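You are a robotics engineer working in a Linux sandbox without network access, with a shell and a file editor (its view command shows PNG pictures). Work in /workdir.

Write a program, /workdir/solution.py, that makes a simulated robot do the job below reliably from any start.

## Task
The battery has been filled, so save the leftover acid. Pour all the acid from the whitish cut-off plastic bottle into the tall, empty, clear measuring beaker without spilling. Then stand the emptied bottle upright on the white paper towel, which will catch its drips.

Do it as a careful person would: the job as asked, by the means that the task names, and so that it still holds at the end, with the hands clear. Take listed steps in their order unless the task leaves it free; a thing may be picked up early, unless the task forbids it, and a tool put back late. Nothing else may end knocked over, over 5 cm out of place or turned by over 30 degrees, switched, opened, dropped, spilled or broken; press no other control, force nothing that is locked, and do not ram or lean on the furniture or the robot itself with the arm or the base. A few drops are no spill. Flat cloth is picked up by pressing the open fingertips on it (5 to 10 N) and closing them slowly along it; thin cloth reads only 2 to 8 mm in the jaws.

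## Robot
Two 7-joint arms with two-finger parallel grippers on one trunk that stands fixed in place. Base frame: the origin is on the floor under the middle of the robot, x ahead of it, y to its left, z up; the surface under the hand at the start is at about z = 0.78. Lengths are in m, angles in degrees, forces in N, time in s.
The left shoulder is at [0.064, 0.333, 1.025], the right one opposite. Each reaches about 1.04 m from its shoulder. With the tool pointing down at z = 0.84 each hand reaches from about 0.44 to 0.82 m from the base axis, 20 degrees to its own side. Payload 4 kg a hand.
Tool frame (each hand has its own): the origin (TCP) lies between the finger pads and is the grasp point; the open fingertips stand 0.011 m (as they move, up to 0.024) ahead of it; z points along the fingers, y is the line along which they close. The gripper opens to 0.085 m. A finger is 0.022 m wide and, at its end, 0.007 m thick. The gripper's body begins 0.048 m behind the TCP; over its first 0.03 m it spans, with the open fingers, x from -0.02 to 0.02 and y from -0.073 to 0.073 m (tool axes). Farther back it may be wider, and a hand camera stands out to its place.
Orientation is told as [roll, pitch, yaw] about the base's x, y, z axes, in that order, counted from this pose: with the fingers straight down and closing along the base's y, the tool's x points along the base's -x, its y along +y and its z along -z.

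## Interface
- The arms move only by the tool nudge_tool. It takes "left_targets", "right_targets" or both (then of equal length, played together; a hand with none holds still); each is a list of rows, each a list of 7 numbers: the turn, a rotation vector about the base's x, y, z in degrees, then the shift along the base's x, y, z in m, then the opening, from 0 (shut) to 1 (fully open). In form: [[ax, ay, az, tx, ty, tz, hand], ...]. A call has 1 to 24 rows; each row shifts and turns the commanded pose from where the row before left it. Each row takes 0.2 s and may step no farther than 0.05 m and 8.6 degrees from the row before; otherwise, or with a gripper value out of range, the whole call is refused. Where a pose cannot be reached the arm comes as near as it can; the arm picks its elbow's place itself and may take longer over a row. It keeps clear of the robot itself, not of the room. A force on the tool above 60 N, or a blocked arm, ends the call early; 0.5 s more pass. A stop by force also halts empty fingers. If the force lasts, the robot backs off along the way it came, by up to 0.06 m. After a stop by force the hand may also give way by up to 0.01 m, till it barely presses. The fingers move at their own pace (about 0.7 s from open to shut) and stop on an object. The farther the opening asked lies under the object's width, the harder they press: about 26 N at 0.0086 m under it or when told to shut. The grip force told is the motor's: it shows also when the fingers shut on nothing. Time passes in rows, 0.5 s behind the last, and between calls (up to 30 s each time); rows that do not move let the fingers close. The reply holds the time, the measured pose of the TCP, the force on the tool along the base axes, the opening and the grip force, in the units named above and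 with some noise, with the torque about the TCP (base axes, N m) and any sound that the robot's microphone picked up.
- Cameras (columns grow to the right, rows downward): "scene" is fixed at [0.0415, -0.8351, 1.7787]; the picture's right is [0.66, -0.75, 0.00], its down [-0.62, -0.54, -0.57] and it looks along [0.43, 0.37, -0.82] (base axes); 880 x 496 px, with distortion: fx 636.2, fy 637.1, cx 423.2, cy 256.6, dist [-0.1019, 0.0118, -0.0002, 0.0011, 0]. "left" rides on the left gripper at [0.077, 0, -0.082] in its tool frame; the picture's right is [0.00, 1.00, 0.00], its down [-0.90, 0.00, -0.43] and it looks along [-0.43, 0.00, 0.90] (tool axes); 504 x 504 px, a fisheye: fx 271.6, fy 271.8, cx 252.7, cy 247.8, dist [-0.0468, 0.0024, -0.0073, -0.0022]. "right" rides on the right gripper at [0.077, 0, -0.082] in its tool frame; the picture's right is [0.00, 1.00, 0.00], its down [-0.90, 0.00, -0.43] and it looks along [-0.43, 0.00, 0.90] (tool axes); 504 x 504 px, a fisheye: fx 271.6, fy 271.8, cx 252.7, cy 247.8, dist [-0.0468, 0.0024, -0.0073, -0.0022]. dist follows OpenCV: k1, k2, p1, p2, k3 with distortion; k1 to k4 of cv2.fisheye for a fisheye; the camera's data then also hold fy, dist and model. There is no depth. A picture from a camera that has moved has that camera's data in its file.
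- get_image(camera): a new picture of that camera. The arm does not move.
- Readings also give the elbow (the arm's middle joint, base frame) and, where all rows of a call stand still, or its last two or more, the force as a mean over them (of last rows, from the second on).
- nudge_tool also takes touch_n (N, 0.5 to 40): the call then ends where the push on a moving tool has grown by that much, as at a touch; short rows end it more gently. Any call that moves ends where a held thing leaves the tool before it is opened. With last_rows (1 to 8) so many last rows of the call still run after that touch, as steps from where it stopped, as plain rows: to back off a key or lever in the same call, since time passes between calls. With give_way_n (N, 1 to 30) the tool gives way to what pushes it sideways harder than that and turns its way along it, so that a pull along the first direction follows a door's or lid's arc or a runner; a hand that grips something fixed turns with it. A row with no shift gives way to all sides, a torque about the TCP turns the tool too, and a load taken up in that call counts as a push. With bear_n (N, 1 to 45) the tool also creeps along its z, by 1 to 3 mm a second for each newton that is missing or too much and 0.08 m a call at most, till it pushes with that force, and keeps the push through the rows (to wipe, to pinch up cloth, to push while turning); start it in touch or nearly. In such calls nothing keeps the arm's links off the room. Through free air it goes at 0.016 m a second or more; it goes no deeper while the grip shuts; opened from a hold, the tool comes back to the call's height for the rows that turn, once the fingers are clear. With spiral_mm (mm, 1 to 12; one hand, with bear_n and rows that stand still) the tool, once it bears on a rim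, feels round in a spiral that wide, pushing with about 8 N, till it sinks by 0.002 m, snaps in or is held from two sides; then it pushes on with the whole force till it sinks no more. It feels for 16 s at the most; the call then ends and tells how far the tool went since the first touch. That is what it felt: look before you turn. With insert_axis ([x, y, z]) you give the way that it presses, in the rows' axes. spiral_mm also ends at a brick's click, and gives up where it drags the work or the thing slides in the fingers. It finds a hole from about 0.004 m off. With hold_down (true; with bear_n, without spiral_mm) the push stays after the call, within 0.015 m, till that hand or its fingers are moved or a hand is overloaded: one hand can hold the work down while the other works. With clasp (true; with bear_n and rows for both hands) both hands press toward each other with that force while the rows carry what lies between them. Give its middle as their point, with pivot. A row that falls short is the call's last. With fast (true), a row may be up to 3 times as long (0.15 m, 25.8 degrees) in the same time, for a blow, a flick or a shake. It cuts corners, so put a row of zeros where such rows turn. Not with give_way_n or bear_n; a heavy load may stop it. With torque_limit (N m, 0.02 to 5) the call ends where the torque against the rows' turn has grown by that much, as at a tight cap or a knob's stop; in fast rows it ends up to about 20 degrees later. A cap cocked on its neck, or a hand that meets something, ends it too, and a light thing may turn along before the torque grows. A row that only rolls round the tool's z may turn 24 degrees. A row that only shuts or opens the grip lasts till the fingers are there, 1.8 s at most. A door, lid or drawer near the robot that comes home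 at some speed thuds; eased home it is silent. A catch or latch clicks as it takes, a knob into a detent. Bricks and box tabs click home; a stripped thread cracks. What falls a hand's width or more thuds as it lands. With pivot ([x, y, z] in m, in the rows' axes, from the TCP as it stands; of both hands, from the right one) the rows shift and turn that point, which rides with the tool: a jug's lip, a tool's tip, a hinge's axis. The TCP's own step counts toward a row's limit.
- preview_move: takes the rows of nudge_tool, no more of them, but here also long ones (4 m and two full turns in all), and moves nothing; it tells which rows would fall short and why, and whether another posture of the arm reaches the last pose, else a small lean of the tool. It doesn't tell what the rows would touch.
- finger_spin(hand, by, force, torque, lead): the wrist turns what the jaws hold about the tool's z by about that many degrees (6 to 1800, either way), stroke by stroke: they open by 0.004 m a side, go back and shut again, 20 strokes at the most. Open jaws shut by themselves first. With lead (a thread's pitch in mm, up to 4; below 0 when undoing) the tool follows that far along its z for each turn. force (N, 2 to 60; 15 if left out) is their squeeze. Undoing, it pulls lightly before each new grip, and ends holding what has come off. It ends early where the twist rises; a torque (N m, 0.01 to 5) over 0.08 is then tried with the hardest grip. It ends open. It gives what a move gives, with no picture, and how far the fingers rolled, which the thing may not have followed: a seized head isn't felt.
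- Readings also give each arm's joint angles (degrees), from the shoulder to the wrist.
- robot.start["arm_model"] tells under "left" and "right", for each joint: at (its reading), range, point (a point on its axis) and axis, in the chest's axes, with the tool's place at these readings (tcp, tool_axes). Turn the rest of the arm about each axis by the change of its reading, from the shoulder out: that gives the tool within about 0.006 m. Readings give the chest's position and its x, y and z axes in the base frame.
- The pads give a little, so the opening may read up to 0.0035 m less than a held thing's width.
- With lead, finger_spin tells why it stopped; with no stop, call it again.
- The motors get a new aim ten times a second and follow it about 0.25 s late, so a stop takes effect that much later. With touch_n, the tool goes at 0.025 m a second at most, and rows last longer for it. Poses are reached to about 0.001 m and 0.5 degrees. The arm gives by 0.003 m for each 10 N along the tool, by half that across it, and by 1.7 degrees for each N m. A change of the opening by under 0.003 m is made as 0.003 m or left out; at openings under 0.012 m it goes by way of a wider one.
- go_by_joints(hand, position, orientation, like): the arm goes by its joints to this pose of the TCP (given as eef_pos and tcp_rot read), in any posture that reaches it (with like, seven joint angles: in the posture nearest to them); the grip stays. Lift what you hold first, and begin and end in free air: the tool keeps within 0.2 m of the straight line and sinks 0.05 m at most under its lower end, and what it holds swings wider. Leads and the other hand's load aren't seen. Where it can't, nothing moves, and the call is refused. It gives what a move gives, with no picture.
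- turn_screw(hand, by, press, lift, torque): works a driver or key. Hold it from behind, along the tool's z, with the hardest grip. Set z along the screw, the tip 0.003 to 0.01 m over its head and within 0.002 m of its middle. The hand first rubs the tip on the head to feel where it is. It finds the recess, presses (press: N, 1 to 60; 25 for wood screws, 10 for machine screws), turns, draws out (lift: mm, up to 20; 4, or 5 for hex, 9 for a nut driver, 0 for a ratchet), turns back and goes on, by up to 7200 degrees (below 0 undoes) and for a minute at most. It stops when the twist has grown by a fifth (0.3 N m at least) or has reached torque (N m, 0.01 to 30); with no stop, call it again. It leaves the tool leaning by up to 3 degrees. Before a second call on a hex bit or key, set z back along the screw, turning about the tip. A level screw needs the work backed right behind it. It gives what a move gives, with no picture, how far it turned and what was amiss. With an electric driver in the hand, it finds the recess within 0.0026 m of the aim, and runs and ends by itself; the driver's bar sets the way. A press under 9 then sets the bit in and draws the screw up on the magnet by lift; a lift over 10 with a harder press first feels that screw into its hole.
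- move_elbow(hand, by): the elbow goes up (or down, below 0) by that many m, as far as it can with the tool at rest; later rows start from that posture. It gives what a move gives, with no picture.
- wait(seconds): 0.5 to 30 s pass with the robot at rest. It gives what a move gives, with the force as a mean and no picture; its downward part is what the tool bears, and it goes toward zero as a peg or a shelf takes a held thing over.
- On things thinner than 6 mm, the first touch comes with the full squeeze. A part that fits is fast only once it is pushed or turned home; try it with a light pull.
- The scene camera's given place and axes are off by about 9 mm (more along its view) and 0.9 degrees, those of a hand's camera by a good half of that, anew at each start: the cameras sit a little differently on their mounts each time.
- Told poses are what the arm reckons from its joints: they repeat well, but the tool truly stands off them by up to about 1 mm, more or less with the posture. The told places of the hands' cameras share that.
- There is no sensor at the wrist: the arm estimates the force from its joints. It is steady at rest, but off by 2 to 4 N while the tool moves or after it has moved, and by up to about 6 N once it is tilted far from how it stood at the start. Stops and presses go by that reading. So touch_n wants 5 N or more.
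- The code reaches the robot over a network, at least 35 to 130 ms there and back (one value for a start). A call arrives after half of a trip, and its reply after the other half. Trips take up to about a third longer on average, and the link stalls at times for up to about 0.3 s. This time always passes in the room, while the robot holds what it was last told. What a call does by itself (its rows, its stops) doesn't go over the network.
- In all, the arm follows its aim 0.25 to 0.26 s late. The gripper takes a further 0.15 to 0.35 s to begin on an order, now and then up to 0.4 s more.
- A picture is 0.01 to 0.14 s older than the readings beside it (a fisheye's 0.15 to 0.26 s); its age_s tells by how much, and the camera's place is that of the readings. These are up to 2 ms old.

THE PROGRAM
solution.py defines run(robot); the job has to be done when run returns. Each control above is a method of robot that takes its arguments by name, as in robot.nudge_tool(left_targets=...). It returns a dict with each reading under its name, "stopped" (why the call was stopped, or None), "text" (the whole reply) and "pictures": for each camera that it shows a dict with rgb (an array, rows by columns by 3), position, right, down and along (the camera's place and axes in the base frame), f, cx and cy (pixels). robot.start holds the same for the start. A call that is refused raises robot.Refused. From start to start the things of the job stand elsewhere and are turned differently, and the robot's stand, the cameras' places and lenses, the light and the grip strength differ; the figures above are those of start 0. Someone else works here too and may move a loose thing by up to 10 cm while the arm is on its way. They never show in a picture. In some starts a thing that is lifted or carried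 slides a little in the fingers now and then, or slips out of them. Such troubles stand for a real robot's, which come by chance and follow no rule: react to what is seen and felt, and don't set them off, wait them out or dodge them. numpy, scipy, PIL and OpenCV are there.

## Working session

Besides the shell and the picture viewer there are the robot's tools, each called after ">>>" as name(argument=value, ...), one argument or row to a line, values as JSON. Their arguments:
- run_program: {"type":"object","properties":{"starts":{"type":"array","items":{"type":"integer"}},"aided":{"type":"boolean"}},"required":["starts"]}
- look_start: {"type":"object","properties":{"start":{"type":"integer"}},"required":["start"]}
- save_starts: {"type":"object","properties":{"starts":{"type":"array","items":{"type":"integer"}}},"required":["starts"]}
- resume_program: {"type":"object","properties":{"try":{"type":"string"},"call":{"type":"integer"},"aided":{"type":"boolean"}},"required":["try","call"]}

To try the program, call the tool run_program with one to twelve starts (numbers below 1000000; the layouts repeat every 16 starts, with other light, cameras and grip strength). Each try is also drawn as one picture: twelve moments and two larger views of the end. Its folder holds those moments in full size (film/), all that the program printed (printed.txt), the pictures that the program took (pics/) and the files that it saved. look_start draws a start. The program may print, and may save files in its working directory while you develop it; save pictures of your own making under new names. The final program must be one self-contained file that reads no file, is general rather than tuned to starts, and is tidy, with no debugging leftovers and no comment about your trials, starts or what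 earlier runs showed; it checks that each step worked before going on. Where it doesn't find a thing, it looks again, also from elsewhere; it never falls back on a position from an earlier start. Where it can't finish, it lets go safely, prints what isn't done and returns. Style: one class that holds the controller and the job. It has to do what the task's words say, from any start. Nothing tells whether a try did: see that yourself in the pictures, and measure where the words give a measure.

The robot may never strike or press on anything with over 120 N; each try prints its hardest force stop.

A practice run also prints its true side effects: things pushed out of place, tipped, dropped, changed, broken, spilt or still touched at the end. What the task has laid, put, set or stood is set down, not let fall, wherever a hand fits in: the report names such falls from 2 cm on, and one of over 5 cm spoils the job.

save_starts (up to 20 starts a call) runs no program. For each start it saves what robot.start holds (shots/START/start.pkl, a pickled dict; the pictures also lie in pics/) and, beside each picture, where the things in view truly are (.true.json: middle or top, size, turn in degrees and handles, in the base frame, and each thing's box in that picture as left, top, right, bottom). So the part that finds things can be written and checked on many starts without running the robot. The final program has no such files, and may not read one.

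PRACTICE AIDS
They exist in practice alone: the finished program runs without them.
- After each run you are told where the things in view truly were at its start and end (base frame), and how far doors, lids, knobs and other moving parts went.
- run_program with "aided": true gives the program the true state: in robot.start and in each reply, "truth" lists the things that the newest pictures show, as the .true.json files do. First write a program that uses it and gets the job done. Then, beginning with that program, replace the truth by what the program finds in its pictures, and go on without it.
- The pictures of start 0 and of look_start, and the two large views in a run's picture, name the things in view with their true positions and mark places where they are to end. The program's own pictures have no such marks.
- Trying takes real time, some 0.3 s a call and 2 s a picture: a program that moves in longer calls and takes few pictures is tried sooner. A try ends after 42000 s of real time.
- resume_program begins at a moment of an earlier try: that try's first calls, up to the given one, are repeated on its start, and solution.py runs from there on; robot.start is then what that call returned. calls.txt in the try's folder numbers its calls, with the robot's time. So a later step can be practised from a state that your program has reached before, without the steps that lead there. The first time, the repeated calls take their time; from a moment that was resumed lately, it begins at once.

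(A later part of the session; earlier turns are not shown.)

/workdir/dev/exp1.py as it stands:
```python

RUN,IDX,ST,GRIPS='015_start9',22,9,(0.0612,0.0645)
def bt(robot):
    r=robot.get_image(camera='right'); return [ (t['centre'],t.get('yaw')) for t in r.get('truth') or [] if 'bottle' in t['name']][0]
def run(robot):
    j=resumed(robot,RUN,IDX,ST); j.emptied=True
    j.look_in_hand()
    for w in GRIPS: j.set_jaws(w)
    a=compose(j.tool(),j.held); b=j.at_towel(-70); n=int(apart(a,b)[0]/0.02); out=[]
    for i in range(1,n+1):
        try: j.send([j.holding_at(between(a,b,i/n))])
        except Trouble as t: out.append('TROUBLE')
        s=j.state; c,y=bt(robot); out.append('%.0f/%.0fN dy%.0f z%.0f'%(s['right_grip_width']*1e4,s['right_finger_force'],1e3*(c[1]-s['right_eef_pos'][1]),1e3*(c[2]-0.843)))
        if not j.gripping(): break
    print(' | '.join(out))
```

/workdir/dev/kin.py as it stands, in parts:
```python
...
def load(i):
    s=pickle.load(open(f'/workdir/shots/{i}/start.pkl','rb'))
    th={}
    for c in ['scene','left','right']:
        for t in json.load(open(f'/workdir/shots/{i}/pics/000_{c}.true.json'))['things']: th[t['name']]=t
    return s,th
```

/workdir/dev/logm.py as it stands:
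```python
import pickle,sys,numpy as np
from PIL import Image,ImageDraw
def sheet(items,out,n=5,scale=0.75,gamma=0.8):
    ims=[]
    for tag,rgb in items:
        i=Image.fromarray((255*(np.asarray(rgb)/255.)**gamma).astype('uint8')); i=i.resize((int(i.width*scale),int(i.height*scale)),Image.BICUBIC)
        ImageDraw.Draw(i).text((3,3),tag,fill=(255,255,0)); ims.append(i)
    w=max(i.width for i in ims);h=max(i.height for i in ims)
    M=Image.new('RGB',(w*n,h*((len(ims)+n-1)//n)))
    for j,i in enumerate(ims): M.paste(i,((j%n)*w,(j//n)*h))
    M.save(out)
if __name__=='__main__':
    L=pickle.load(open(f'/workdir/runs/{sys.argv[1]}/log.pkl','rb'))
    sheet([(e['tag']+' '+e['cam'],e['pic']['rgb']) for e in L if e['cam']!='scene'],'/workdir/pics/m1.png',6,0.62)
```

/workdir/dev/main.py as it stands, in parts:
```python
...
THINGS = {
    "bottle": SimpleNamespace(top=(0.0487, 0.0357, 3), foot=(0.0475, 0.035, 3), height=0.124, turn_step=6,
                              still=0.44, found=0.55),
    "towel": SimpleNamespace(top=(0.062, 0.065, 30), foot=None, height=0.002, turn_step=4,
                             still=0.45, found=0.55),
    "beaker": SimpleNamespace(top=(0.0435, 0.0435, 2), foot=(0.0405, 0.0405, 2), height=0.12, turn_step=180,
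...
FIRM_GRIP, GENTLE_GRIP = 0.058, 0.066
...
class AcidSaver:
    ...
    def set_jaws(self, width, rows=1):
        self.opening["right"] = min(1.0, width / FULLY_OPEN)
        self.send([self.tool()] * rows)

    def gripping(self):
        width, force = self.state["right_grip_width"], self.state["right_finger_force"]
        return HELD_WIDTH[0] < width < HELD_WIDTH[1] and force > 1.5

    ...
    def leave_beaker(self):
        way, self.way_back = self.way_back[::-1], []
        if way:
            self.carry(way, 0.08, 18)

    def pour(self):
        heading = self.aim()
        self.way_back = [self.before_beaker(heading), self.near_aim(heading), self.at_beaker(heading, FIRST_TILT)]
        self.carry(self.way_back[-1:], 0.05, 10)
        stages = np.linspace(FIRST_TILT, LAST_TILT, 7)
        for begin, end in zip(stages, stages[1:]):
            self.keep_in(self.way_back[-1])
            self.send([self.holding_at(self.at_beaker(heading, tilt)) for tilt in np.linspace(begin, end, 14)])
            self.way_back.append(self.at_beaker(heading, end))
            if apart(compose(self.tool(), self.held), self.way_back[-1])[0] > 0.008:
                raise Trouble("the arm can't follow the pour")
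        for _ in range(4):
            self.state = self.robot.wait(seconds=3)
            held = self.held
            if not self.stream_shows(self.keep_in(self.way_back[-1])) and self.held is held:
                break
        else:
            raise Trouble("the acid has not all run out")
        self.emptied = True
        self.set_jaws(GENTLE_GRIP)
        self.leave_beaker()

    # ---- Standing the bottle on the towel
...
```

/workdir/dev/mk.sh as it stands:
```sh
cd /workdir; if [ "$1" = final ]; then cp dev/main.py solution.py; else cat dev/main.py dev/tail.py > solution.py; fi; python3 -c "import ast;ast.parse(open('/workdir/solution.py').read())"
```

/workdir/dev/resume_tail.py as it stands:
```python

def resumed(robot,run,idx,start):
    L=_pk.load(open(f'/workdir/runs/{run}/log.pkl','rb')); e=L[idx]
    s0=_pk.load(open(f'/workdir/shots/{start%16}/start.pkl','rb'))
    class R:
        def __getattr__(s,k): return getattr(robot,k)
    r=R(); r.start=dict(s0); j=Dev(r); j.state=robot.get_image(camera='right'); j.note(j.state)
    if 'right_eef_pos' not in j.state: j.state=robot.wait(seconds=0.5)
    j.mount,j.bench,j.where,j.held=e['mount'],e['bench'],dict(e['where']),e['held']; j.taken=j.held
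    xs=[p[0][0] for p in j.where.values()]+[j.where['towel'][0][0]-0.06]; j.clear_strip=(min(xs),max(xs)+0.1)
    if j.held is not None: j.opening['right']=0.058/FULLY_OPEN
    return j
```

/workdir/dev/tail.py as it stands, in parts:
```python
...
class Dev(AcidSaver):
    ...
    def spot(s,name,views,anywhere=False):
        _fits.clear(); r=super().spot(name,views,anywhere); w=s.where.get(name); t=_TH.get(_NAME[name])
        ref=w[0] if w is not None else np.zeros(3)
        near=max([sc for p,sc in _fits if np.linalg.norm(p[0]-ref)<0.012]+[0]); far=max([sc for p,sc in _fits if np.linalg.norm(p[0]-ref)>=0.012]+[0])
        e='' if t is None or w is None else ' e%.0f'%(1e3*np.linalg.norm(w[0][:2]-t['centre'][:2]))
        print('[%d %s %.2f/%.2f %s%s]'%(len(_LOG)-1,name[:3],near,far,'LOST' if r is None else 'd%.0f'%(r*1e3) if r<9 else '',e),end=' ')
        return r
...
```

>>> resume_program(
  try="011_start9",
  call=66,
  aided=true,
)

```text
start 9: the program ran to its end; ended at 141 s after 37 calls; force stops 0; side effects: acid jug is still touched; picture: runs/020_start9/film.png
truly, at the start (base frame, m): cut-off plastic bottle middle [0.519, -0.337, 0.843], turned 140.0 degrees; tall measuring beaker middle [0.518, -0.596, 0.84], turned 18.0 degrees; white paper towel middle [0.43, -0.13, 0.781], its own corners [[0.368, -0.065, 0.783], [0.368, -0.195, 0.784], [0.492, -0.195, 0.78], [0.492, -0.066, 0.782]], 100% lying open; white business card middle [0.618, -0.192, 0.78], turned 1.0 degrees; tarnished steel ruler middle [0.668, -0.5, 0.781], turned -91.0 degrees
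truly, at the end (base frame, m): cut-off plastic bottle middle [0.424, -0.132, 0.859], turned 110.0 degrees; tall measuring beaker middle [0.518, -0.596, 0.84], turned 18.0 degrees; white paper towel middle [0.43, -0.13, 0.781], its own corners [[0.368, -0.065, 0.783], [0.368, -0.195, 0.784], [0.492, -0.195, 0.78], [0.492, -0.066, 0.782]], 100% lying open; white business card middle [0.618, -0.192, 0.78], turned 1.0 degrees; blue and yellow business card middle [0.618, -0.248, 0.78], turned 1.0 degrees; blue T-handle wrench middle [0.714, -0.117, 0.786], turned -114.0 degrees; open motorcycle battery middle [0.761, -0.152, 0.824], turned -91.0 degrees; wallet flap middle [0.686, 0.322, 0.795], turned to -0.0 degrees (shut 0.0, open 178.0); flat battery cover middle [0.831, -0.116, 0.781], turned -83.0 degrees; black wallet middle [0.686, 0.322, 0.788], turned -115.0 degrees; red flux brush middle [0.701, 0.446, 0.793], turned -37.0 degrees; red flux brush middle [0.71, 0.473, 0.793], turned -36.0 degrees; rubber cell cap middle [0.829, -0.267, 0.784], turned -90.0 degrees; rubber cell cap middle [0.825, -0.281, 0.784], turned -90.0 degrees; rubber cell cap middle [0.839, -0.253, 0.784], turned -90.0 degrees; rubber cell cap middle [0.82, -0.301, 0.784], turned -90.0 degrees
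truly, parts that move: wide syringe plunger slides from 0 (shut) to 42 (open) mm: -0 at the start, -0 to -0 on the way, -0 at the end; tweezers arm turns from 0 (shut) to 5 (open) degrees: -0 at the start, -0 to -0 on the way, -0 at the end; voltmeter clip jaw turns from 0 (shut) to 27 (open) degrees: -0 at the start, -0 to -0 on the way, -0 at the end; wallet flap turns from 0 (shut) to 178 (open) degrees: -0 at the start, -0 to -0 on the way, -0 at the end
<0 SLID 0.77 [2.6 9.2] -7.6> grip 67.3/23.7N grip 68.0/12.5N 680/13N dy-12 z19 | 680/13N dy-12 z18 | 680/13N dy-12 z18 | 680/13N dy-13 z18 | 680/13N dy-12 z17 | 680/13N dy-12 z18 | 680/13N dy-12 z17 | 680/13N dy-12 z16 | 680/13N dy-12 z17 | 680/13N dy-11 z17 | 680/13N dy-13 z16 | 680/13N dy-12 z17 | 680/13N dy-12 z16 | 680/12N dy-12 z17 | 680/12N dy-12 z15 | 680/13N dy-12 z16
```

```bash
cd /workdir/dev; sed -i "s/9,(0.0612,0.0645)/9,()/" exp1.py; cat main.py tail.py resume_tail.py exp1.py > ../solution.py
```

```text
(no output)
```

>>> resume_program(
  try="011_start9",
  call=66,
  aided=true,
)

```text
start 9: the program ran to its end; ended at 138 s after 35 calls; force stops 0; side effects: acid jug is still touched; picture: runs/021_start9/film.png
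truly, at the start (base frame, m): cut-off plastic bottle middle [0.519, -0.337, 0.843], turned 140.0 degrees; tall measuring beaker middle [0.518, -0.596, 0.84], turned 18.0 degrees; white paper towel middle [0.43, -0.13, 0.781], its own corners [[0.368, -0.065, 0.783], [0.368, -0.195, 0.784], [0.492, -0.195, 0.78], [0.492, -0.066, 0.782]], 100% lying open; white business card middle [0.618, -0.192, 0.78], turned 1.0 degrees; tarnished steel ruler middle [0.668, -0.5, 0.781], turned -91.0 degrees
truly, at the end (base frame, m): cut-off plastic bottle middle [0.425, -0.132, 0.858], turned 110.0 degrees; tall measuring beaker middle [0.518, -0.596, 0.84], turned 18.0 degrees; white paper towel middle [0.43, -0.13, 0.781], its own corners [[0.368, -0.065, 0.783], [0.368, -0.195, 0.784], [0.492, -0.195, 0.78], [0.492, -0.066, 0.782]], 100% lying open; white business card middle [0.618, -0.192, 0.78], turned 1.0 degrees; blue and yellow business card middle [0.618, -0.248, 0.78], turned 1.0 degrees; blue T-handle wrench middle [0.714, -0.117, 0.786], turned -114.0 degrees; open motorcycle battery middle [0.761, -0.152, 0.824], turned -91.0 degrees; wallet flap middle [0.686, 0.322, 0.795], turned to -0.0 degrees (shut 0.0, open 178.0); flat battery cover middle [0.831, -0.116, 0.781], turned -83.0 degrees; black wallet middle [0.686, 0.322, 0.788], turned -115.0 degrees; red flux brush middle [0.701, 0.446, 0.793], turned -37.0 degrees; red flux brush middle [0.71, 0.473, 0.793], turned -36.0 degrees; rubber cell cap middle [0.829, -0.267, 0.784], turned -90.0 degrees; rubber cell cap middle [0.825, -0.281, 0.784], turned -90.0 degrees; rubber cell cap middle [0.839, -0.253, 0.784], turned -90.0 degrees; rubber cell cap middle [0.82, -0.301, 0.784], turned -90.0 degrees
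truly, parts that move: wide syringe plunger slides from 0 (shut) to 42 (open) mm: -0 at the start, -0 to -0 on the way, -0 at the end; tweezers arm turns from 0 (shut) to 5 (open) degrees: -0 at the start, -0 to -0 on the way, -0 at the end; voltmeter clip jaw turns from 0 (shut) to 27 (open) degrees: -0 at the start, -0 to -0 on the way, -0 at the end; wallet flap turns from 0 (shut) to 178 (open) degrees: -0 at the start, -0 to -0 on the way, -0 at the end
<0 SLID 0.77 [2.6 9.2] -7.6> 662/36N dy-13 z19 | 662/36N dy-13 z18 | 662/37N dy-13 z17 | 662/36N dy-13 z18 | 662/36N dy-13 z17 | 662/36N dy-14 z17 | 662/36N dy-13 z18 | 662/36N dy-12 z16 | 662/37N dy-13 z17 | 662/37N dy-12 z16 | 662/36N dy-13 z17 | 662/37N dy-13 z16 | 662/36N dy-13 z16 | 662/36N dy-13 z15 | 662/36N dy-12 z16 | 662/36N dy-12 z15
```

```bash
cd /workdir/dev; python3 - <<'EOF'
s=open('main.py').read()
s=s.replace('''        self.emptied = True
        self.set_jaws(GENTLE_GRIP)
        self.leave_beaker()
''','''        self.emptied = True
        self.leave_beaker()
        self.ease_grip()
''')
s=s.replace('''    def gripping(self):
''','''    def ease_grip(self):
        """Squeeze less, but stay well under the measured width: any nearer to it and the jaws let go."""
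        for under in (0.006, 0.003):
            self.set_jaws(min(self.state["right_grip_width"] - under, GENTLE_GRIP))

    def gripping(self):
''')
open('main.py','w').write(s)
t=open('tail.py').read()
t=t.replace("""        print('[%d %s""","""        if r is None and anywhere: s.lost=getattr(s,'lost',0)+1
        if r is not None and r<0.004 and t is not None and np.linalg.norm(w[0][:2]-t['centre'][:2])<0.005 and near>THINGS[name].found+0.05 or getattr(s,'lost',0)>6: return r
        print('[%d %s""")
open('tail.py','w').write(t)
EOF
sh mk.sh
```

```text
(no output)
```

>>> run_program(
  starts=[9,21,17,30,26,20],
  aided=true,
)

```text
start 9: the program ran to its end; ended at 145 s after 85 calls; force stops 0; side effects: none; picture: runs/022_start9/film.png
truly, at the start (base frame, m): cut-off plastic bottle middle [0.519, -0.337, 0.843], turned 140.0 degrees; tall measuring beaker middle [0.518, -0.596, 0.84], turned 18.0 degrees; white paper towel middle [0.43, -0.13, 0.781], its own corners [[0.368, -0.065, 0.783], [0.368, -0.195, 0.784], [0.492, -0.195, 0.78], [0.492, -0.066, 0.782]], 100% lying open; white business card middle [0.618, -0.192, 0.78], turned 1.0 degrees; tarnished steel ruler middle [0.668, -0.5, 0.781], turned -91.0 degrees
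truly, at the end (base frame, m): cut-off plastic bottle middle [0.428, -0.131, 0.843], turned 109.0 degrees; tall measuring beaker middle [0.518, -0.596, 0.84], turned 18.0 degrees; white paper towel middle [0.43, -0.13, 0.781], its own corners [[0.368, -0.065, 0.783], [0.368, -0.194, 0.784], [0.492, -0.195, 0.78], [0.492, -0.066, 0.782]], 100% lying open; voltmeter clip middle [0.672, -0.67, 0.785], turned 5.0 degrees; tarnished steel ruler middle [0.668, -0.5, 0.781], turned -91.0 degrees; voltmeter clip jaw middle [0.671, -0.68, 0.785], turned to -0.0 degrees (shut 0.0, open 27.0); red test probe middle [0.689, -0.723, 0.788], turned -8.0 degrees; black meter lead middle [0.601, -0.822, 0.783]; bright steel ruler middle [0.748, -0.481, 0.78], turned 172.0 degrees; wide syringe plunger middle [0.751, -0.459, 0.788], slid to -0.0 (shut 0.0, open 0.042); voltmeter dial middle [0.702, -0.81, 0.815], turned to 0.0 degrees (shut 0.0, open 55.0); wide syringe middle [0.783, -0.461, 0.787], turned -4.0 degrees; wallet flap middle [0.686, 0.322, 0.795], turned to -0.0 degrees (shut 0.0, open 178.0); black wallet middle [0.686, 0.322, 0.788], turned -115.0 degrees; chrome tweezers middle [0.803, -0.486, 0.785], turned 0.0 degrees; tweezers arm middle [0.808, -0.492, 0.785], turned to -0.0 degrees (shut 0.0, open 5.0)
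truly, parts that move: wallet flap turns from 0 (shut) to 178 (open) degrees: -0 at the start, -0 to -0 on the way, -0 at the end; voltmeter clip jaw turns from 0 (shut) to 27 (open) degrees: -0 at the start, -0 to -0 on the way, -0 at the end; wide syringe plunger slides from 0 (shut) to 42 (open) mm: -0 at the start, -0 to -0 on the way, -0 at the end; tweezers arm turns from 0 (shut) to 5 (open) degrees: -0 at the start, -0 to -0 on the way, -0 at the end; voltmeter dial turns from 0 (shut) to 55 (open) degrees: 0 at the start, 0 to 0 on the way, 0 at the end
cal [ 4.8 -3.6  4.5] 0.7779 [3 bot 0.65/0.20  e3] [3 tow 0.90/0.45  e6] [3 bea 0.55/0.17  e3] plan [-42, -85, 0.0] [4 bea 0.43/0.20 d6 e3] grip 68.0/39.4N <7 SLID 0.77 [-1.9 -3. ] -0.0> down z0.8827   MOVED 49.3 cut-off p [0.519, -0.337, 0.85] [0.53, -0.336, 0.843] 96.0 95.0
[8 bot 0.68/0.32 d11 e2] plan True [9 bea 0.46/0.18 d11 e9] grip 66.2/38.7N <13 SLID 0.74 [3.1 2.1] -0.8> plan [-98, 1] [14 bea 0.50/0.25 d3 e7] <15 SLID 0.83 [0.3 1.3] -3.6> [15 bea 0.49/0.25 d3 e9] stream False grip 67.3/27.2N grip 68.4/14.1N plan [-70, 0] [27 tow 0.54/0.42 d5 e5] down z0.8418   MOVED 139.8 cut-off p [0.429, -0.132, 0.857] [0.428, -0.131, 0.843] 111.0 109.0
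[29 bot 0.59/0.32 d1 e3] Done: the acid is in the beaker and the bottle stands on the towel.
t 139.8

start 21: the program ran to its end; ended at 244 s after 153 calls; force stops 0; side effects: none; picture: runs/022_start21/film.png
truly, at the start (base frame, m): cut-off plastic bottle middle [0.362, -0.454, 0.843], turned 74.0 degrees; tall measuring beaker middle [0.33, -0.628, 0.84], turned -21.0 degrees; white paper towel middle [0.38, -0.18, 0.781], its own corners [[0.318, -0.115, 0.783], [0.318, -0.245, 0.784], [0.442, -0.245, 0.78], [0.442, -0.116, 0.782]], 100% lying open
truly, at the end (base frame, m): cut-off plastic bottle middle [0.378, -0.176, 0.843], turned 110.0 degrees; tall measuring beaker middle [0.33, -0.628, 0.84], turned -21.0 degrees; white paper towel middle [0.38, -0.18, 0.781], its own corners [[0.318, -0.115, 0.783], [0.318, -0.245, 0.784], [0.442, -0.245, 0.78], [0.442, -0.116, 0.782]], 100% lying open; red flux brush middle [0.651, 0.396, 0.793], turned -37.0 degrees; wallet flap middle [0.636, 0.272, 0.795], turned to -0.0 degrees (shut 0.0, open 178.0); red flux brush middle [0.66, 0.423, 0.793], turned -36.0 degrees; black wallet middle [0.636, 0.272, 0.788], turned -115.0 degrees; tarnished steel ruler middle [0.618, -0.55, 0.781], turned -91.0 degrees; voltmeter clip middle [0.622, -0.72, 0.785], turned 5.0 degrees; dark green tea tin middle [0.794, 0.391, 0.868], turned -90.0 degrees; voltmeter clip jaw middle [0.621, -0.73, 0.785], turned to -0.0 degrees (shut 0.0, open 27.0)
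truly, parts that move: wallet flap turns from 0 (shut) to 178 (open) degrees: -0 at the start, -0 to -0 on the way, -0 at the end; voltmeter clip jaw turns from 0 (shut) to 27 (open) degrees: -0 at the start, -0 to -0 on the way, -0 at the end; wide syringe plunger slides from 0 (shut) to 42 (open) mm: -0 at the start, -0 to -0 on the way, -0 at the end; tweezers arm turns from 0 (shut) to 5 (open) degrees: -0 at the start, -0 to -0 on the way, -0 at the end
cal [-4.2  2.3 -7.2] 0.78 [3 bot 0.88/0.32  e1] [3 tow 0.73/0.49  e4] [3 bea 0.60/0.18  e1] plan True grip 68.0/19.2N <7 SLID 0.78 [ 2.9 -1.2] -0.0> plan [-106, 1] <12 SLID 0.89 [1.3 7.6] -21.4> Starting over: the bottle has slid too far in the fingers
down z0.8529   MOVED 70.7 cut-off p [0.353, -0.55, 0.947] [0.378, -0.464, 0.843] 74.0 74.0
plan True grip 68.0/19.2N <19 SLID 0.79 [ 3.1 -1.1] 0.1> plan [-106, 1] <21 SLID 0.77 [ 29.8 -55.2] -25.9> Starting over: the bottle has slid too far in the fingers
down z0.9150   MOVED 114.1 cut-off p [0.388, -0.427, 0.861] [0.388, -0.424, 0.843] 74.0 74.0
[24 bot 0.87/0.32 d14 e0] plan [-107, -95, 0.0] grip 68.8/20.3N <27 SLID 0.76 [-1.8 -3.6] -1.4> down z0.8852   MOVED 148.2 cut-off p [0.387, -0.426, 0.855] [0.388, -0.426, 0.843] 85.0 85.0
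plan True grip 68.0/18.7N <33 SLID 0.78 [ 3.1 -1.2] -0.1> plan [-98, 1] stream False grip 68.4/13.8N grip 69.2/5.7N plan [-70, 0] <46 SLID 0.67 [-1.1 -3.4] -1.4> [48 tow 0.45/0.32 d5 e1] down z0.8472   MOVED 238.3 cut-off p [0.377, -0.177, 0.859] [0.378, -0.176, 0.843] 110.0 110.0
[50 bot 0.53/0.39 d3 e1] Done: the acid is in the beaker and the bottle stands on the towel.
t 238.3

start 17: the program ran to its end; ended at 225 s after 129 calls; force stops 0; side effects: none; picture: runs/022_start17/film.png
truly, at the start (base frame, m): cut-off plastic bottle middle [0.441, -0.401, 0.843], turned -80.0 degrees; tall measuring beaker middle [0.405, -0.596, 0.84], turned -117.0 degrees; white paper towel middle [0.38, -0.08, 0.781], its own corners [[0.318, -0.015, 0.783], [0.318, -0.145, 0.784], [0.442, -0.145, 0.78], [0.442, -0.016, 0.782]], 100% lying open; white business card middle [0.568, -0.143, 0.78], turned 0.0 degrees; blue and yellow business card middle [0.568, -0.199, 0.78], turned 0.0 degrees
truly, at the end (base frame, m): cut-off plastic bottle middle [0.382, -0.083, 0.843], turned -60.0 degrees; tall measuring beaker middle [0.405, -0.596, 0.84], turned -117.0 degrees; white paper towel middle [0.38, -0.08, 0.781], its own corners [[0.318, -0.015, 0.783], [0.318, -0.145, 0.784], [0.442, -0.145, 0.781], [0.442, -0.016, 0.782]], 100% lying open; voltmeter clip middle [0.622, -0.62, 0.785], turned 5.0 degrees; voltmeter clip jaw middle [0.621, -0.63, 0.785], turned to -0.0 degrees (shut 0.0, open 27.0); red test probe middle [0.639, -0.673, 0.788], turned -8.0 degrees; black meter lead middle [0.551, -0.772, 0.783]; tarnished steel ruler middle [0.618, -0.45, 0.781], turned -91.0 degrees; wallet flap middle [0.636, 0.372, 0.795], turned to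 -0.0 degrees (shut 0.0, open 178.0); black wallet middle [0.636, 0.372, 0.788], turned -115.0 degrees; voltmeter dial middle [0.652, -0.76, 0.815], turned to 0.0 degrees (shut 0.0, open 55.0); red probe lead middle [0.553, -0.83, 0.782]; red flux brush middle [0.651, 0.496, 0.793], turned -37.0 degrees; red flux brush middle [0.66, 0.523, 0.793], turned -36.0 degrees; needle voltmeter middle [0.678, -0.76, 0.797], turned -90.0 degrees; yellow glue tube middle [0.733, 0.346, 0.789], turned -105.0 degrees
truly, parts that move: wallet flap turns from 0 (shut) to 178 (open) degrees: -0 at the start, -0 to -0 on the way, -0 at the end; voltmeter clip jaw turns from 0 (shut) to 27 (open) degrees: -0 at the start, -0 to -0 on the way, -0 at the end; voltmeter dial turns from 0 (shut) to 55 (open) degrees: 0 at the start, 0 to 0 on the way, 0 at the end; wide syringe plunger slides from 0 (shut) to 42 (open) mm: -0 at the start, -0 to -0 on the way, -0 at the end; tweezers arm turns from 0 (shut) to 5 (open) degrees: -0 at the start, -0 to -0 on the way, -0 at the end; fan switch turns from -12 (shut) to 12 (open) degrees: -12 at the start, -12 to -12 on the way, -12 at the end
cal [-0.9  5.1  5.8] 0.779 [3 bot 0.81/0.32  e1] [3 tow 0.67/0.64  e5] [3 bea 0.70/0.14  e1] plan True grip 66.7/32.2N <7 SLID 0.79 [ 4.1 -0.3] -0.5> <8 SLID 0.81 [  0.3 -11.9] -0.7> plan [-90, 1] <9 SLID 0.75 [  4.3 -23.7] -11.0> Starting over: the bottle has slid too far in the fingers
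down z0.8940   MOVED 55.7 cut-off p [0.407, -0.399, 0.889] [0.407, -0.388, 0.843] -90.0 -91.0
[12 bot 0.86/0.32 d12 e0] plan True grip 66.5/38.9N <17 SLID 0.78 [ 3.7 -0.6] -0.5> plan [-98, 1] <20 SLID 0.81 [1.3 0. ] -4.3> stream False grip 67.2/27.1N grip 68.1/15.9N plan [-60, 0] <27 SLID 0.83 [ 19.7 -13.8] 0.0> Starting over: the bottle has slid too far in the fingers
down z0.8597 [30 bot 0.35/0.27 LOST e1] [30 tow 0.52/0.64 LOST e2] [30 bot 0.00/0.40 LOST e1] [30 tow 0.00/0.57 LOST e2] [31 bot 0.00/0.29 LOST e1] [31 tow 0.00/0.48 LOST e2] plan True grip 68.8/12.3N plan [-60, 0] down z0.8414   MOVED 219.0 cut-off p [0.381, -0.082, 0.857] [0.382, -0.083, 0.843] -58.0 -60.0
Done: the acid is in the beaker and the bottle stands on the towel.
t 219.0

start 30: the program ran to its end; ended at 139 s after 86 calls; force stops 0; side effects: none; picture: runs/022_start30/film.png
truly, at the start (base frame, m): cut-off plastic bottle middle [0.298, -0.277, 0.843], turned 149.0 degrees; tall measuring beaker middle [0.379, -0.44, 0.84], turned -121.0 degrees; white paper towel middle [0.38, -0.13, 0.781], its own corners [[0.318, -0.065, 0.783], [0.318, -0.195, 0.784], [0.442, -0.195, 0.78], [0.442, -0.066, 0.782]], 100% lying open; white business card middle [0.568, -0.193, 0.78], turned 0.0 degrees; tarnished steel ruler middle [0.618, -0.5, 0.781], turned -91.0 degrees
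truly, at the end (base frame, m): cut-off plastic bottle middle [0.38, -0.128, 0.843], turned 110.0 degrees; tall measuring beaker middle [0.379, -0.44, 0.84], turned -121.0 degrees; white paper towel middle [0.38, -0.13, 0.781], its own corners [[0.318, -0.065, 0.783], [0.318, -0.195, 0.784], [0.442, -0.195, 0.78], [0.442, -0.066, 0.782]], 100% lying open; tarnished steel ruler middle [0.618, -0.5, 0.781], turned -91.0 degrees; blue and yellow business card middle [0.568, -0.249, 0.78], turned 0.0 degrees; wallet flap middle [0.636, 0.322, 0.795], turned to -0.0 degrees (shut 0.0, open 178.0); black wallet middle [0.636, 0.322, 0.788], turned -115.0 degrees; red flux brush middle [0.651, 0.446, 0.793], turned -37.0 degrees; red flux brush middle [0.66, 0.473, 0.793], turned -36.0 degrees; white business card middle [0.568, -0.193, 0.78], turned 0.0 degrees; wide syringe plunger middle [0.7, -0.459, 0.788], slid to -0.0 (shut 0.0, open 0.042); dark green tea tin middle [0.794, 0.441, 0.868], turned -90.0 degrees; bright steel ruler middle [0.698, -0.481, 0.78], turned 172.0 degrees; yellow glue tube middle [0.733, 0.296, 0.789], turned -105.0 degrees; wide syringe middle [0.733, -0.461, 0.787], turned -4.0 degrees
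truly, parts that move: wallet flap turns from 0 (shut) to 178 (open) degrees: -0 at the start, -0 to -0 on the way, -0 at the end; voltmeter clip jaw turns from 0 (shut) to 27 (open) degrees: -0 at the start, -0 to -0 on the way, -0 at the end; wide syringe plunger slides from 0 (shut) to 42 (open) mm: -0 at the start, -0 to -0 on the way, -0 at the end
cal [1.9 2.7 2.7] 0.7783 [3 bot 0.76/0.33  e0] [3 tow 0.76/0.65  e1] [3 bea 0.69/0.15  e0] plan [-29, -95, 0.0] grip 68.3/30.7N down z0.8826 plan True grip 67.1/32.7N <12 SLID 0.78 [3.4 0.3] 0.0> plan [-90, 1] <16 SLID 0.80 [0.  1.6] -3.4> <19 SLID 0.76 [1.5 1.9] -4.3> <20 SLID 0.75 [1.7 1.7] -3.5> stream False grip 67.5/24.0N grip 68.3/14.0N plan [-70, 0] <23 SLID 0.74 [-0.8  3.9] -0.5> down z0.8410   MOVED 135.0 cut-off p [0.38, -0.129, 0.857] [0.38, -0.128, 0.843] 110.0 110.0
Done: the acid is in the beaker and the bottle stands on the towel.
t 135.0

start 26: the program ran to its end; ended at 139 s after 83 calls; force stops 0; side effects: none; picture: runs/022_start26/film.png
truly, at the start (base frame, m): cut-off plastic bottle middle [0.395, -0.37, 0.843], turned -24.0 degrees; tall measuring beaker middle [0.377, -0.574, 0.84], turned 156.0 degrees; white paper towel middle [0.38, -0.13, 0.781], its own corners [[0.318, -0.065, 0.783], [0.318, -0.195, 0.784], [0.442, -0.195, 0.78], [0.442, -0.066, 0.782]], 100% lying open; white business card middle [0.568, -0.193, 0.78], turned 0.0 degrees; blue T-handle wrench middle [0.664, -0.117, 0.786], turned -114.0 degrees; open motorcycle battery middle [0.711, -0.153, 0.824], turned -91.0 degrees; blue and yellow business card middle [0.568, -0.249, 0.78], turned 0.0 degrees
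truly, at the end (base frame, m): cut-off plastic bottle middle [0.379, -0.13, 0.843], turned -70.0 degrees; tall measuring beaker middle [0.377, -0.574, 0.84], turned 156.0 degrees; white paper towel middle [0.38, -0.13, 0.781], its own corners [[0.318, -0.065, 0.783], [0.318, -0.195, 0.784], [0.442, -0.195, 0.781], [0.442, -0.066, 0.782]], 100% lying open; tarnished steel ruler middle [0.618, -0.5, 0.781], turned -91.0 degrees; wallet flap middle [0.636, 0.322, 0.795], turned to -0.0 degrees (shut 0.0, open 178.0); voltmeter clip middle [0.622, -0.67, 0.785], turned 5.0 degrees; voltmeter clip jaw middle [0.621, -0.68, 0.785], turned to -0.0 degrees (shut 0.0, open 27.0); black wallet middle [0.636, 0.322, 0.788], turned -115.0 degrees; red flux brush middle [0.651, 0.446, 0.793], turned -37.0 degrees; red flux brush middle [0.66, 0.473, 0.793], turned -36.0 degrees; red test probe middle [0.639, -0.723, 0.788], turned -8.0 degrees; black meter lead middle [0.551, -0.822, 0.783]; dark green tea tin middle [0.794, 0.441, 0.868], turned -90.0 degrees; white glue tube cap middle [0.727, 0.267, 0.795], turned -105.0 degrees; wide syringe plunger middle [0.7, -0.459, 0.788], slid to -0.0 (shut 0.0, open 0.042); bright steel ruler middle [0.698, -0.481, 0.78], turned 172.0 degrees
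truly, parts that move: wallet flap turns from 0 (shut) to 178 (open) degrees: -0 at the start, -0 to -0 on the way, -0 at the end; voltmeter clip jaw turns from 0 (shut) to 27 (open) degrees: -0 at the start, -0 to -0 on the way, -0 at the end; wide syringe plunger slides from 0 (shut) to 42 (open) mm: -0 at the start, -0 to -0 on the way, -0 at the end; tweezers arm turns from 0 (shut) to 5 (open) degrees: -0 at the start, -0 to -0 on the way, -0 at the end
cal [2.5 2.5 1.2] 0.7801 [3 bot 0.85/0.30  e1] [3 tow 0.84/0.47  e2] [3 bea 0.65/0.14  e1] plan [-24, -85, 0.0] grip 69.0/19.5N down z0.8845 plan True grip 67.9/19.6N plan [-98, 1] <14 SLID 0.83 [ 2.7 -1.3] -4.6> stream False grip 67.9/18.8N grip 68.6/8.7N plan [-70, 0] <25 SLID 0.69 [-2.6 -1. ] -2.1> [27 tow 0.57/0.43 d2 e0] down z0.8490   MOVED 134.2 cut-off p [0.379, -0.13, 0.858] [0.379, -0.13, 0.843] -70.0 -70.0
Done: the acid is in the beaker and the bottle stands on the towel.
t 134.2

start 20: the program ran to its end; ended at 112 s after 67 calls; force stops 0; side effects: none; picture: runs/022_start20/film.png
truly, at the start (base frame, m): cut-off plastic bottle middle [0.299, -0.313, 0.843], turned -78.0 degrees; tall measuring beaker middle [0.467, -0.456, 0.84], turned -143.0 degrees; white paper towel middle [0.38, -0.13, 0.781], its own corners [[0.318, -0.065, 0.783], [0.318, -0.195, 0.784], [0.442, -0.195, 0.78], [0.442, -0.066, 0.782]], 100% lying open; tarnished steel ruler middle [0.618, -0.5, 0.781], turned -91.0 degrees; white business card middle [0.568, -0.193, 0.78], turned 0.0 degrees
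truly, at the end (base frame, m): cut-off plastic bottle middle [0.38, -0.129, 0.843], turned -70.0 degrees; tall measuring beaker middle [0.467, -0.456, 0.84], turned -143.0 degrees; white paper towel middle [0.38, -0.13, 0.781], its own corners [[0.318, -0.065, 0.783], [0.318, -0.194, 0.784], [0.442, -0.195, 0.78], [0.442, -0.065, 0.782]], 100% lying open; tarnished steel ruler middle [0.618, -0.5, 0.781], turned -91.0 degrees; blue and yellow business card middle [0.568, -0.249, 0.78], turned 0.0 degrees; wide syringe plunger middle [0.7, -0.459, 0.788], slid to -0.0 (shut 0.0, open 0.042); bright steel ruler middle [0.698, -0.481, 0.78], turned 172.0 degrees; wide syringe middle [0.733, -0.461, 0.787], turned -4.0 degrees; wallet flap middle [0.636, 0.322, 0.795], turned to -0.0 degrees (shut 0.0, open 178.0); red precision screwdriver middle [0.753, -0.42, 0.787], turned -158.0 degrees; white business card middle [0.568, -0.193, 0.78], turned 0.0 degrees; black wallet middle [0.636, 0.322, 0.788], turned -115.0 degrees; red flux brush middle [0.651, 0.446, 0.793], turned -37.0 degrees; voltmeter clip middle [0.622, -0.67, 0.785], turned 5.0 degrees; voltmeter clip jaw middle [0.621, -0.68, 0.785], turned to -0.0 degrees (shut 0.0, open 27.0); chrome tweezers middle [0.753, -0.487, 0.785], turned 0.0 degrees
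truly, parts that move: wallet flap turns from 0 (shut) to 178 (open) degrees: -0 at the start, -0 to -0 on the way, -0 at the end; voltmeter clip jaw turns from 0 (shut) to 27 (open) degrees: -0 at the start, -0 to -0 on the way, -0 at the end; wide syringe plunger slides from 0 (shut) to 42 (open) mm: -0 at the start, -0 to -0 on the way, -0 at the end; tweezers arm turns from 0 (shut) to 5 (open) degrees: -0 at the start, -0 to -0 on the way, -0 at the end
cal [ 2.   1.4 -3. ] 0.7815 [3 bot 0.81/0.31  e1] [3 tow 0.77/0.65  e5] [3 bea 0.55/0.16  e1] plan True grip 67.6/24.8N plan [-82, 1] [9 bea 0.36/0.26 d1 e4] <10 SLID 0.76 [ 3.5 -2.6] -2.2> stream False grip 68.1/17.9N grip 68.9/10.2N plan [-70, 0] <18 SLID 0.66 [-0.8  3.9] -2.1> [22 tow 0.54/0.30 d6 e2] down z0.8431   MOVED 107.1 cut-off p [0.38, -0.128, 0.86] [0.38, -0.129, 0.843] -70.0 -70.0
[24 bot 0.55/0.32 d2 e1] Done: the acid is in the beaker and the bottle stands on the towel.
t 107.1
```

```bash
cd /workdir/dev; python3 - <<'EOF'
import pickle
from logm import sheet
L=pickle.load(open('/workdir/runs/022_start21/log.pkl','rb')); M=pickle.load(open('/workdir/runs/022_start17/log.pkl','rb'))
it=[('21 '+L[i]['tag'],L[i]['pic']['rgb']) for i in (11,12,20,21,22,len(L)-1)]+[('17 '+M[i]['tag'],M[i]['pic']['rgb']) for i in (9,10,27,28,30,len(M)-1)]
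sheet(it,'/workdir/pics/m1.png',4,0.72)
for X in (L,M):
  print([(i,e['state']['time_s'],e['truth']['cut-off plastic bottle']['centre'][2],e['state']['right_grip_width']) for i,e in enumerate(X) if e['held'] is not None and i<29])
EOF
```

```text
[(7, 32.2, 0.843, 0.068), (8, 34.2, 0.859, 0.068), (9, 38.2, 0.923, 0.068), (10, 41.2, 0.898, 0.068), (11, 44.7, 0.961, 0.068), (12, 48.4, 0.947, 0.068), (19, 94.1, 0.843, 0.068), (20, 96.3, 0.859, 0.068), (21, 100.5, 0.861, 0.0695), (27, 138.4, 0.843, 0.0688), (28, 142.3, 0.855, 0.0688)]
[(7, 33.5, 0.843, 0.0667), (8, 35.6, 0.846, 0.0667), (9, 40.1, 0.889, 0.0676), (16, 79.4, 0.843, 0.0665), (17, 81.4, 0.857, 0.0665), (18, 85.6, 0.921, 0.0665), (19, 88.7, 0.897, 0.0665), (20, 92.3, 0.958, 0.0665), (21, 97.9, 0.95, 0.0665), (22, 101.7, 0.95, 0.0665), (23, 105.5, 0.954, 0.0665), (24, 109.2, 0.957, 0.0665), (25, 113.0, 0.966, 0.0665), (26, 120.3, 0.976, 0.0665), (27, 137.2, 0.843, 0.0665)]
```

View /workdir/pics/m1.png

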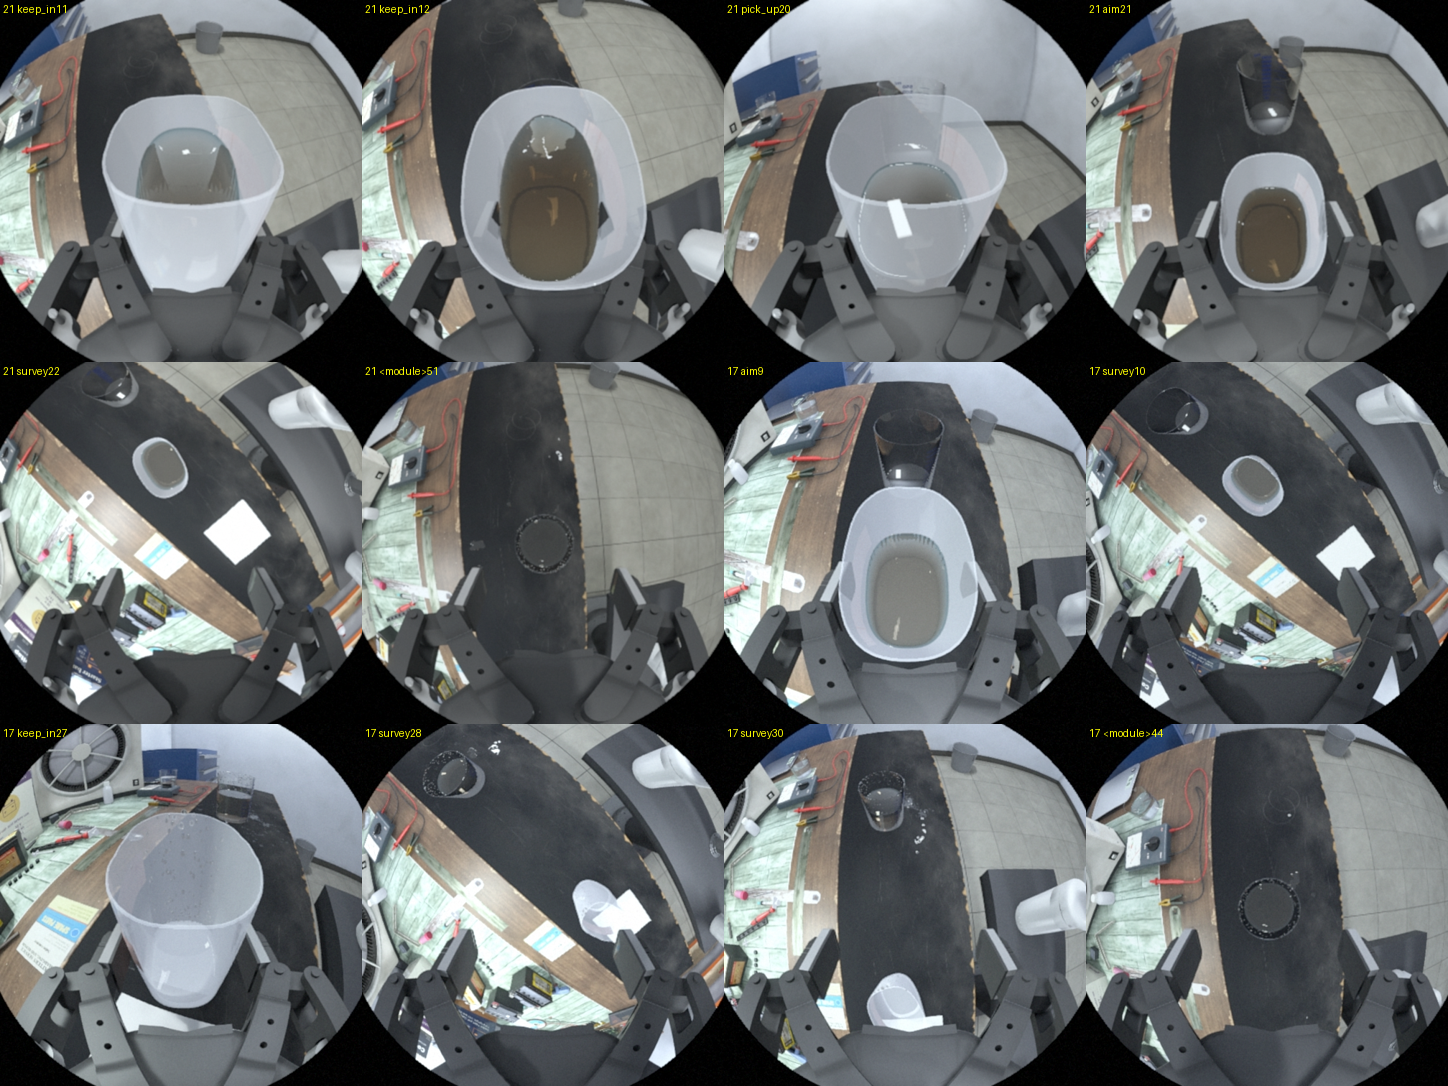

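```bash
cd /workdir/dev; python3 - <<'EOF'
import pickle,numpy as np
from logm import sheet
M=pickle.load(open('/workdir/runs/022_start17/log.pkl','rb'))
it=[('17 '+M[i]['tag'],M[i]['pic']['rgb'][0:330,87:417]) for i in (19,20,21,22,23,24,25,26)]+[('17 '+M[i]['tag'],M[i]['pic']['rgb'][a:a+330,87:417]) for i,a in ((29,60),(30,0),(31,0),(44,50))]
sheet(it,'/workdir/pics/m1.png',4,1.1,0.65)
EOF
ls ../runs/022_start17/film
```

```text
00_0s.png
01_19s.png
02_32s.png
03_51s.png
04_72s.png
05_82s.png
06_102s.png
07_117s.png
08_140s.png
09_180s.png
10_202s.png
11_225s.png
```

View /workdir/pics/m1.png

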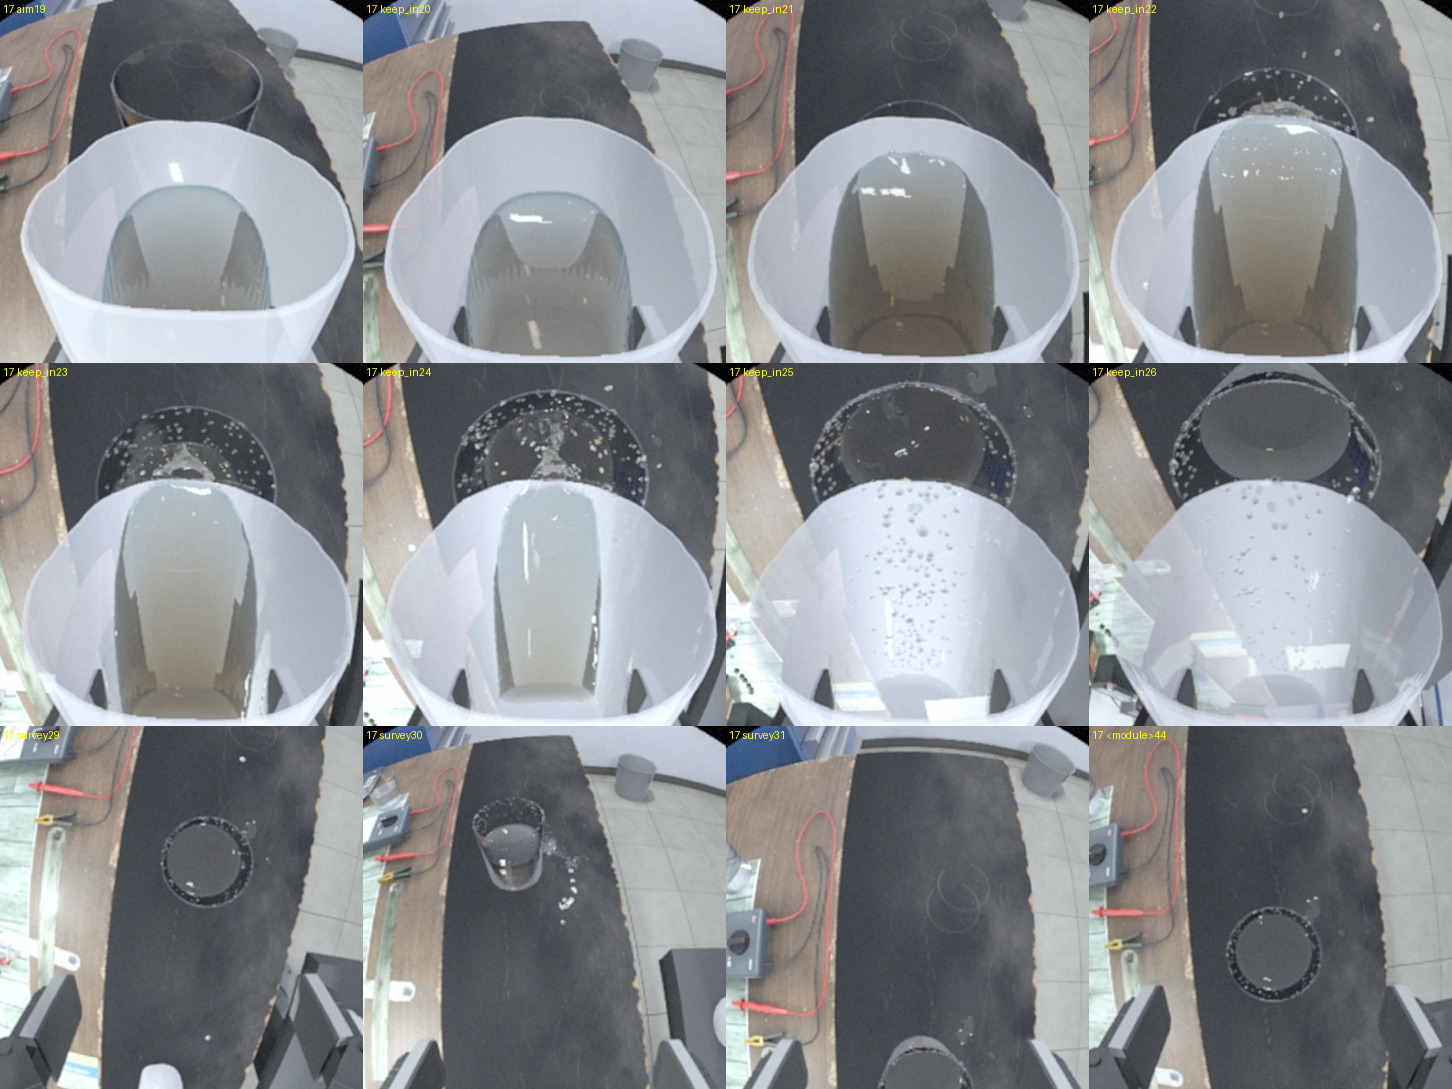

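```bash
cd /workdir/dev; python3 - <<'EOF'
t=open('tail.py').read()
t=t.replace("r<0.004 and t is not None and np.linalg.norm(w[0][:2]-t['centre'][:2])<0.005 and near","r<0.005 and (t is None or np.linalg.norm(w[0][:2]-t['centre'][:2])<0.005) and near")
open('tail.py','w').write(t)
EOF
sh mk.sh; cp main.py main_v4.py
```

```text
(no output)
```

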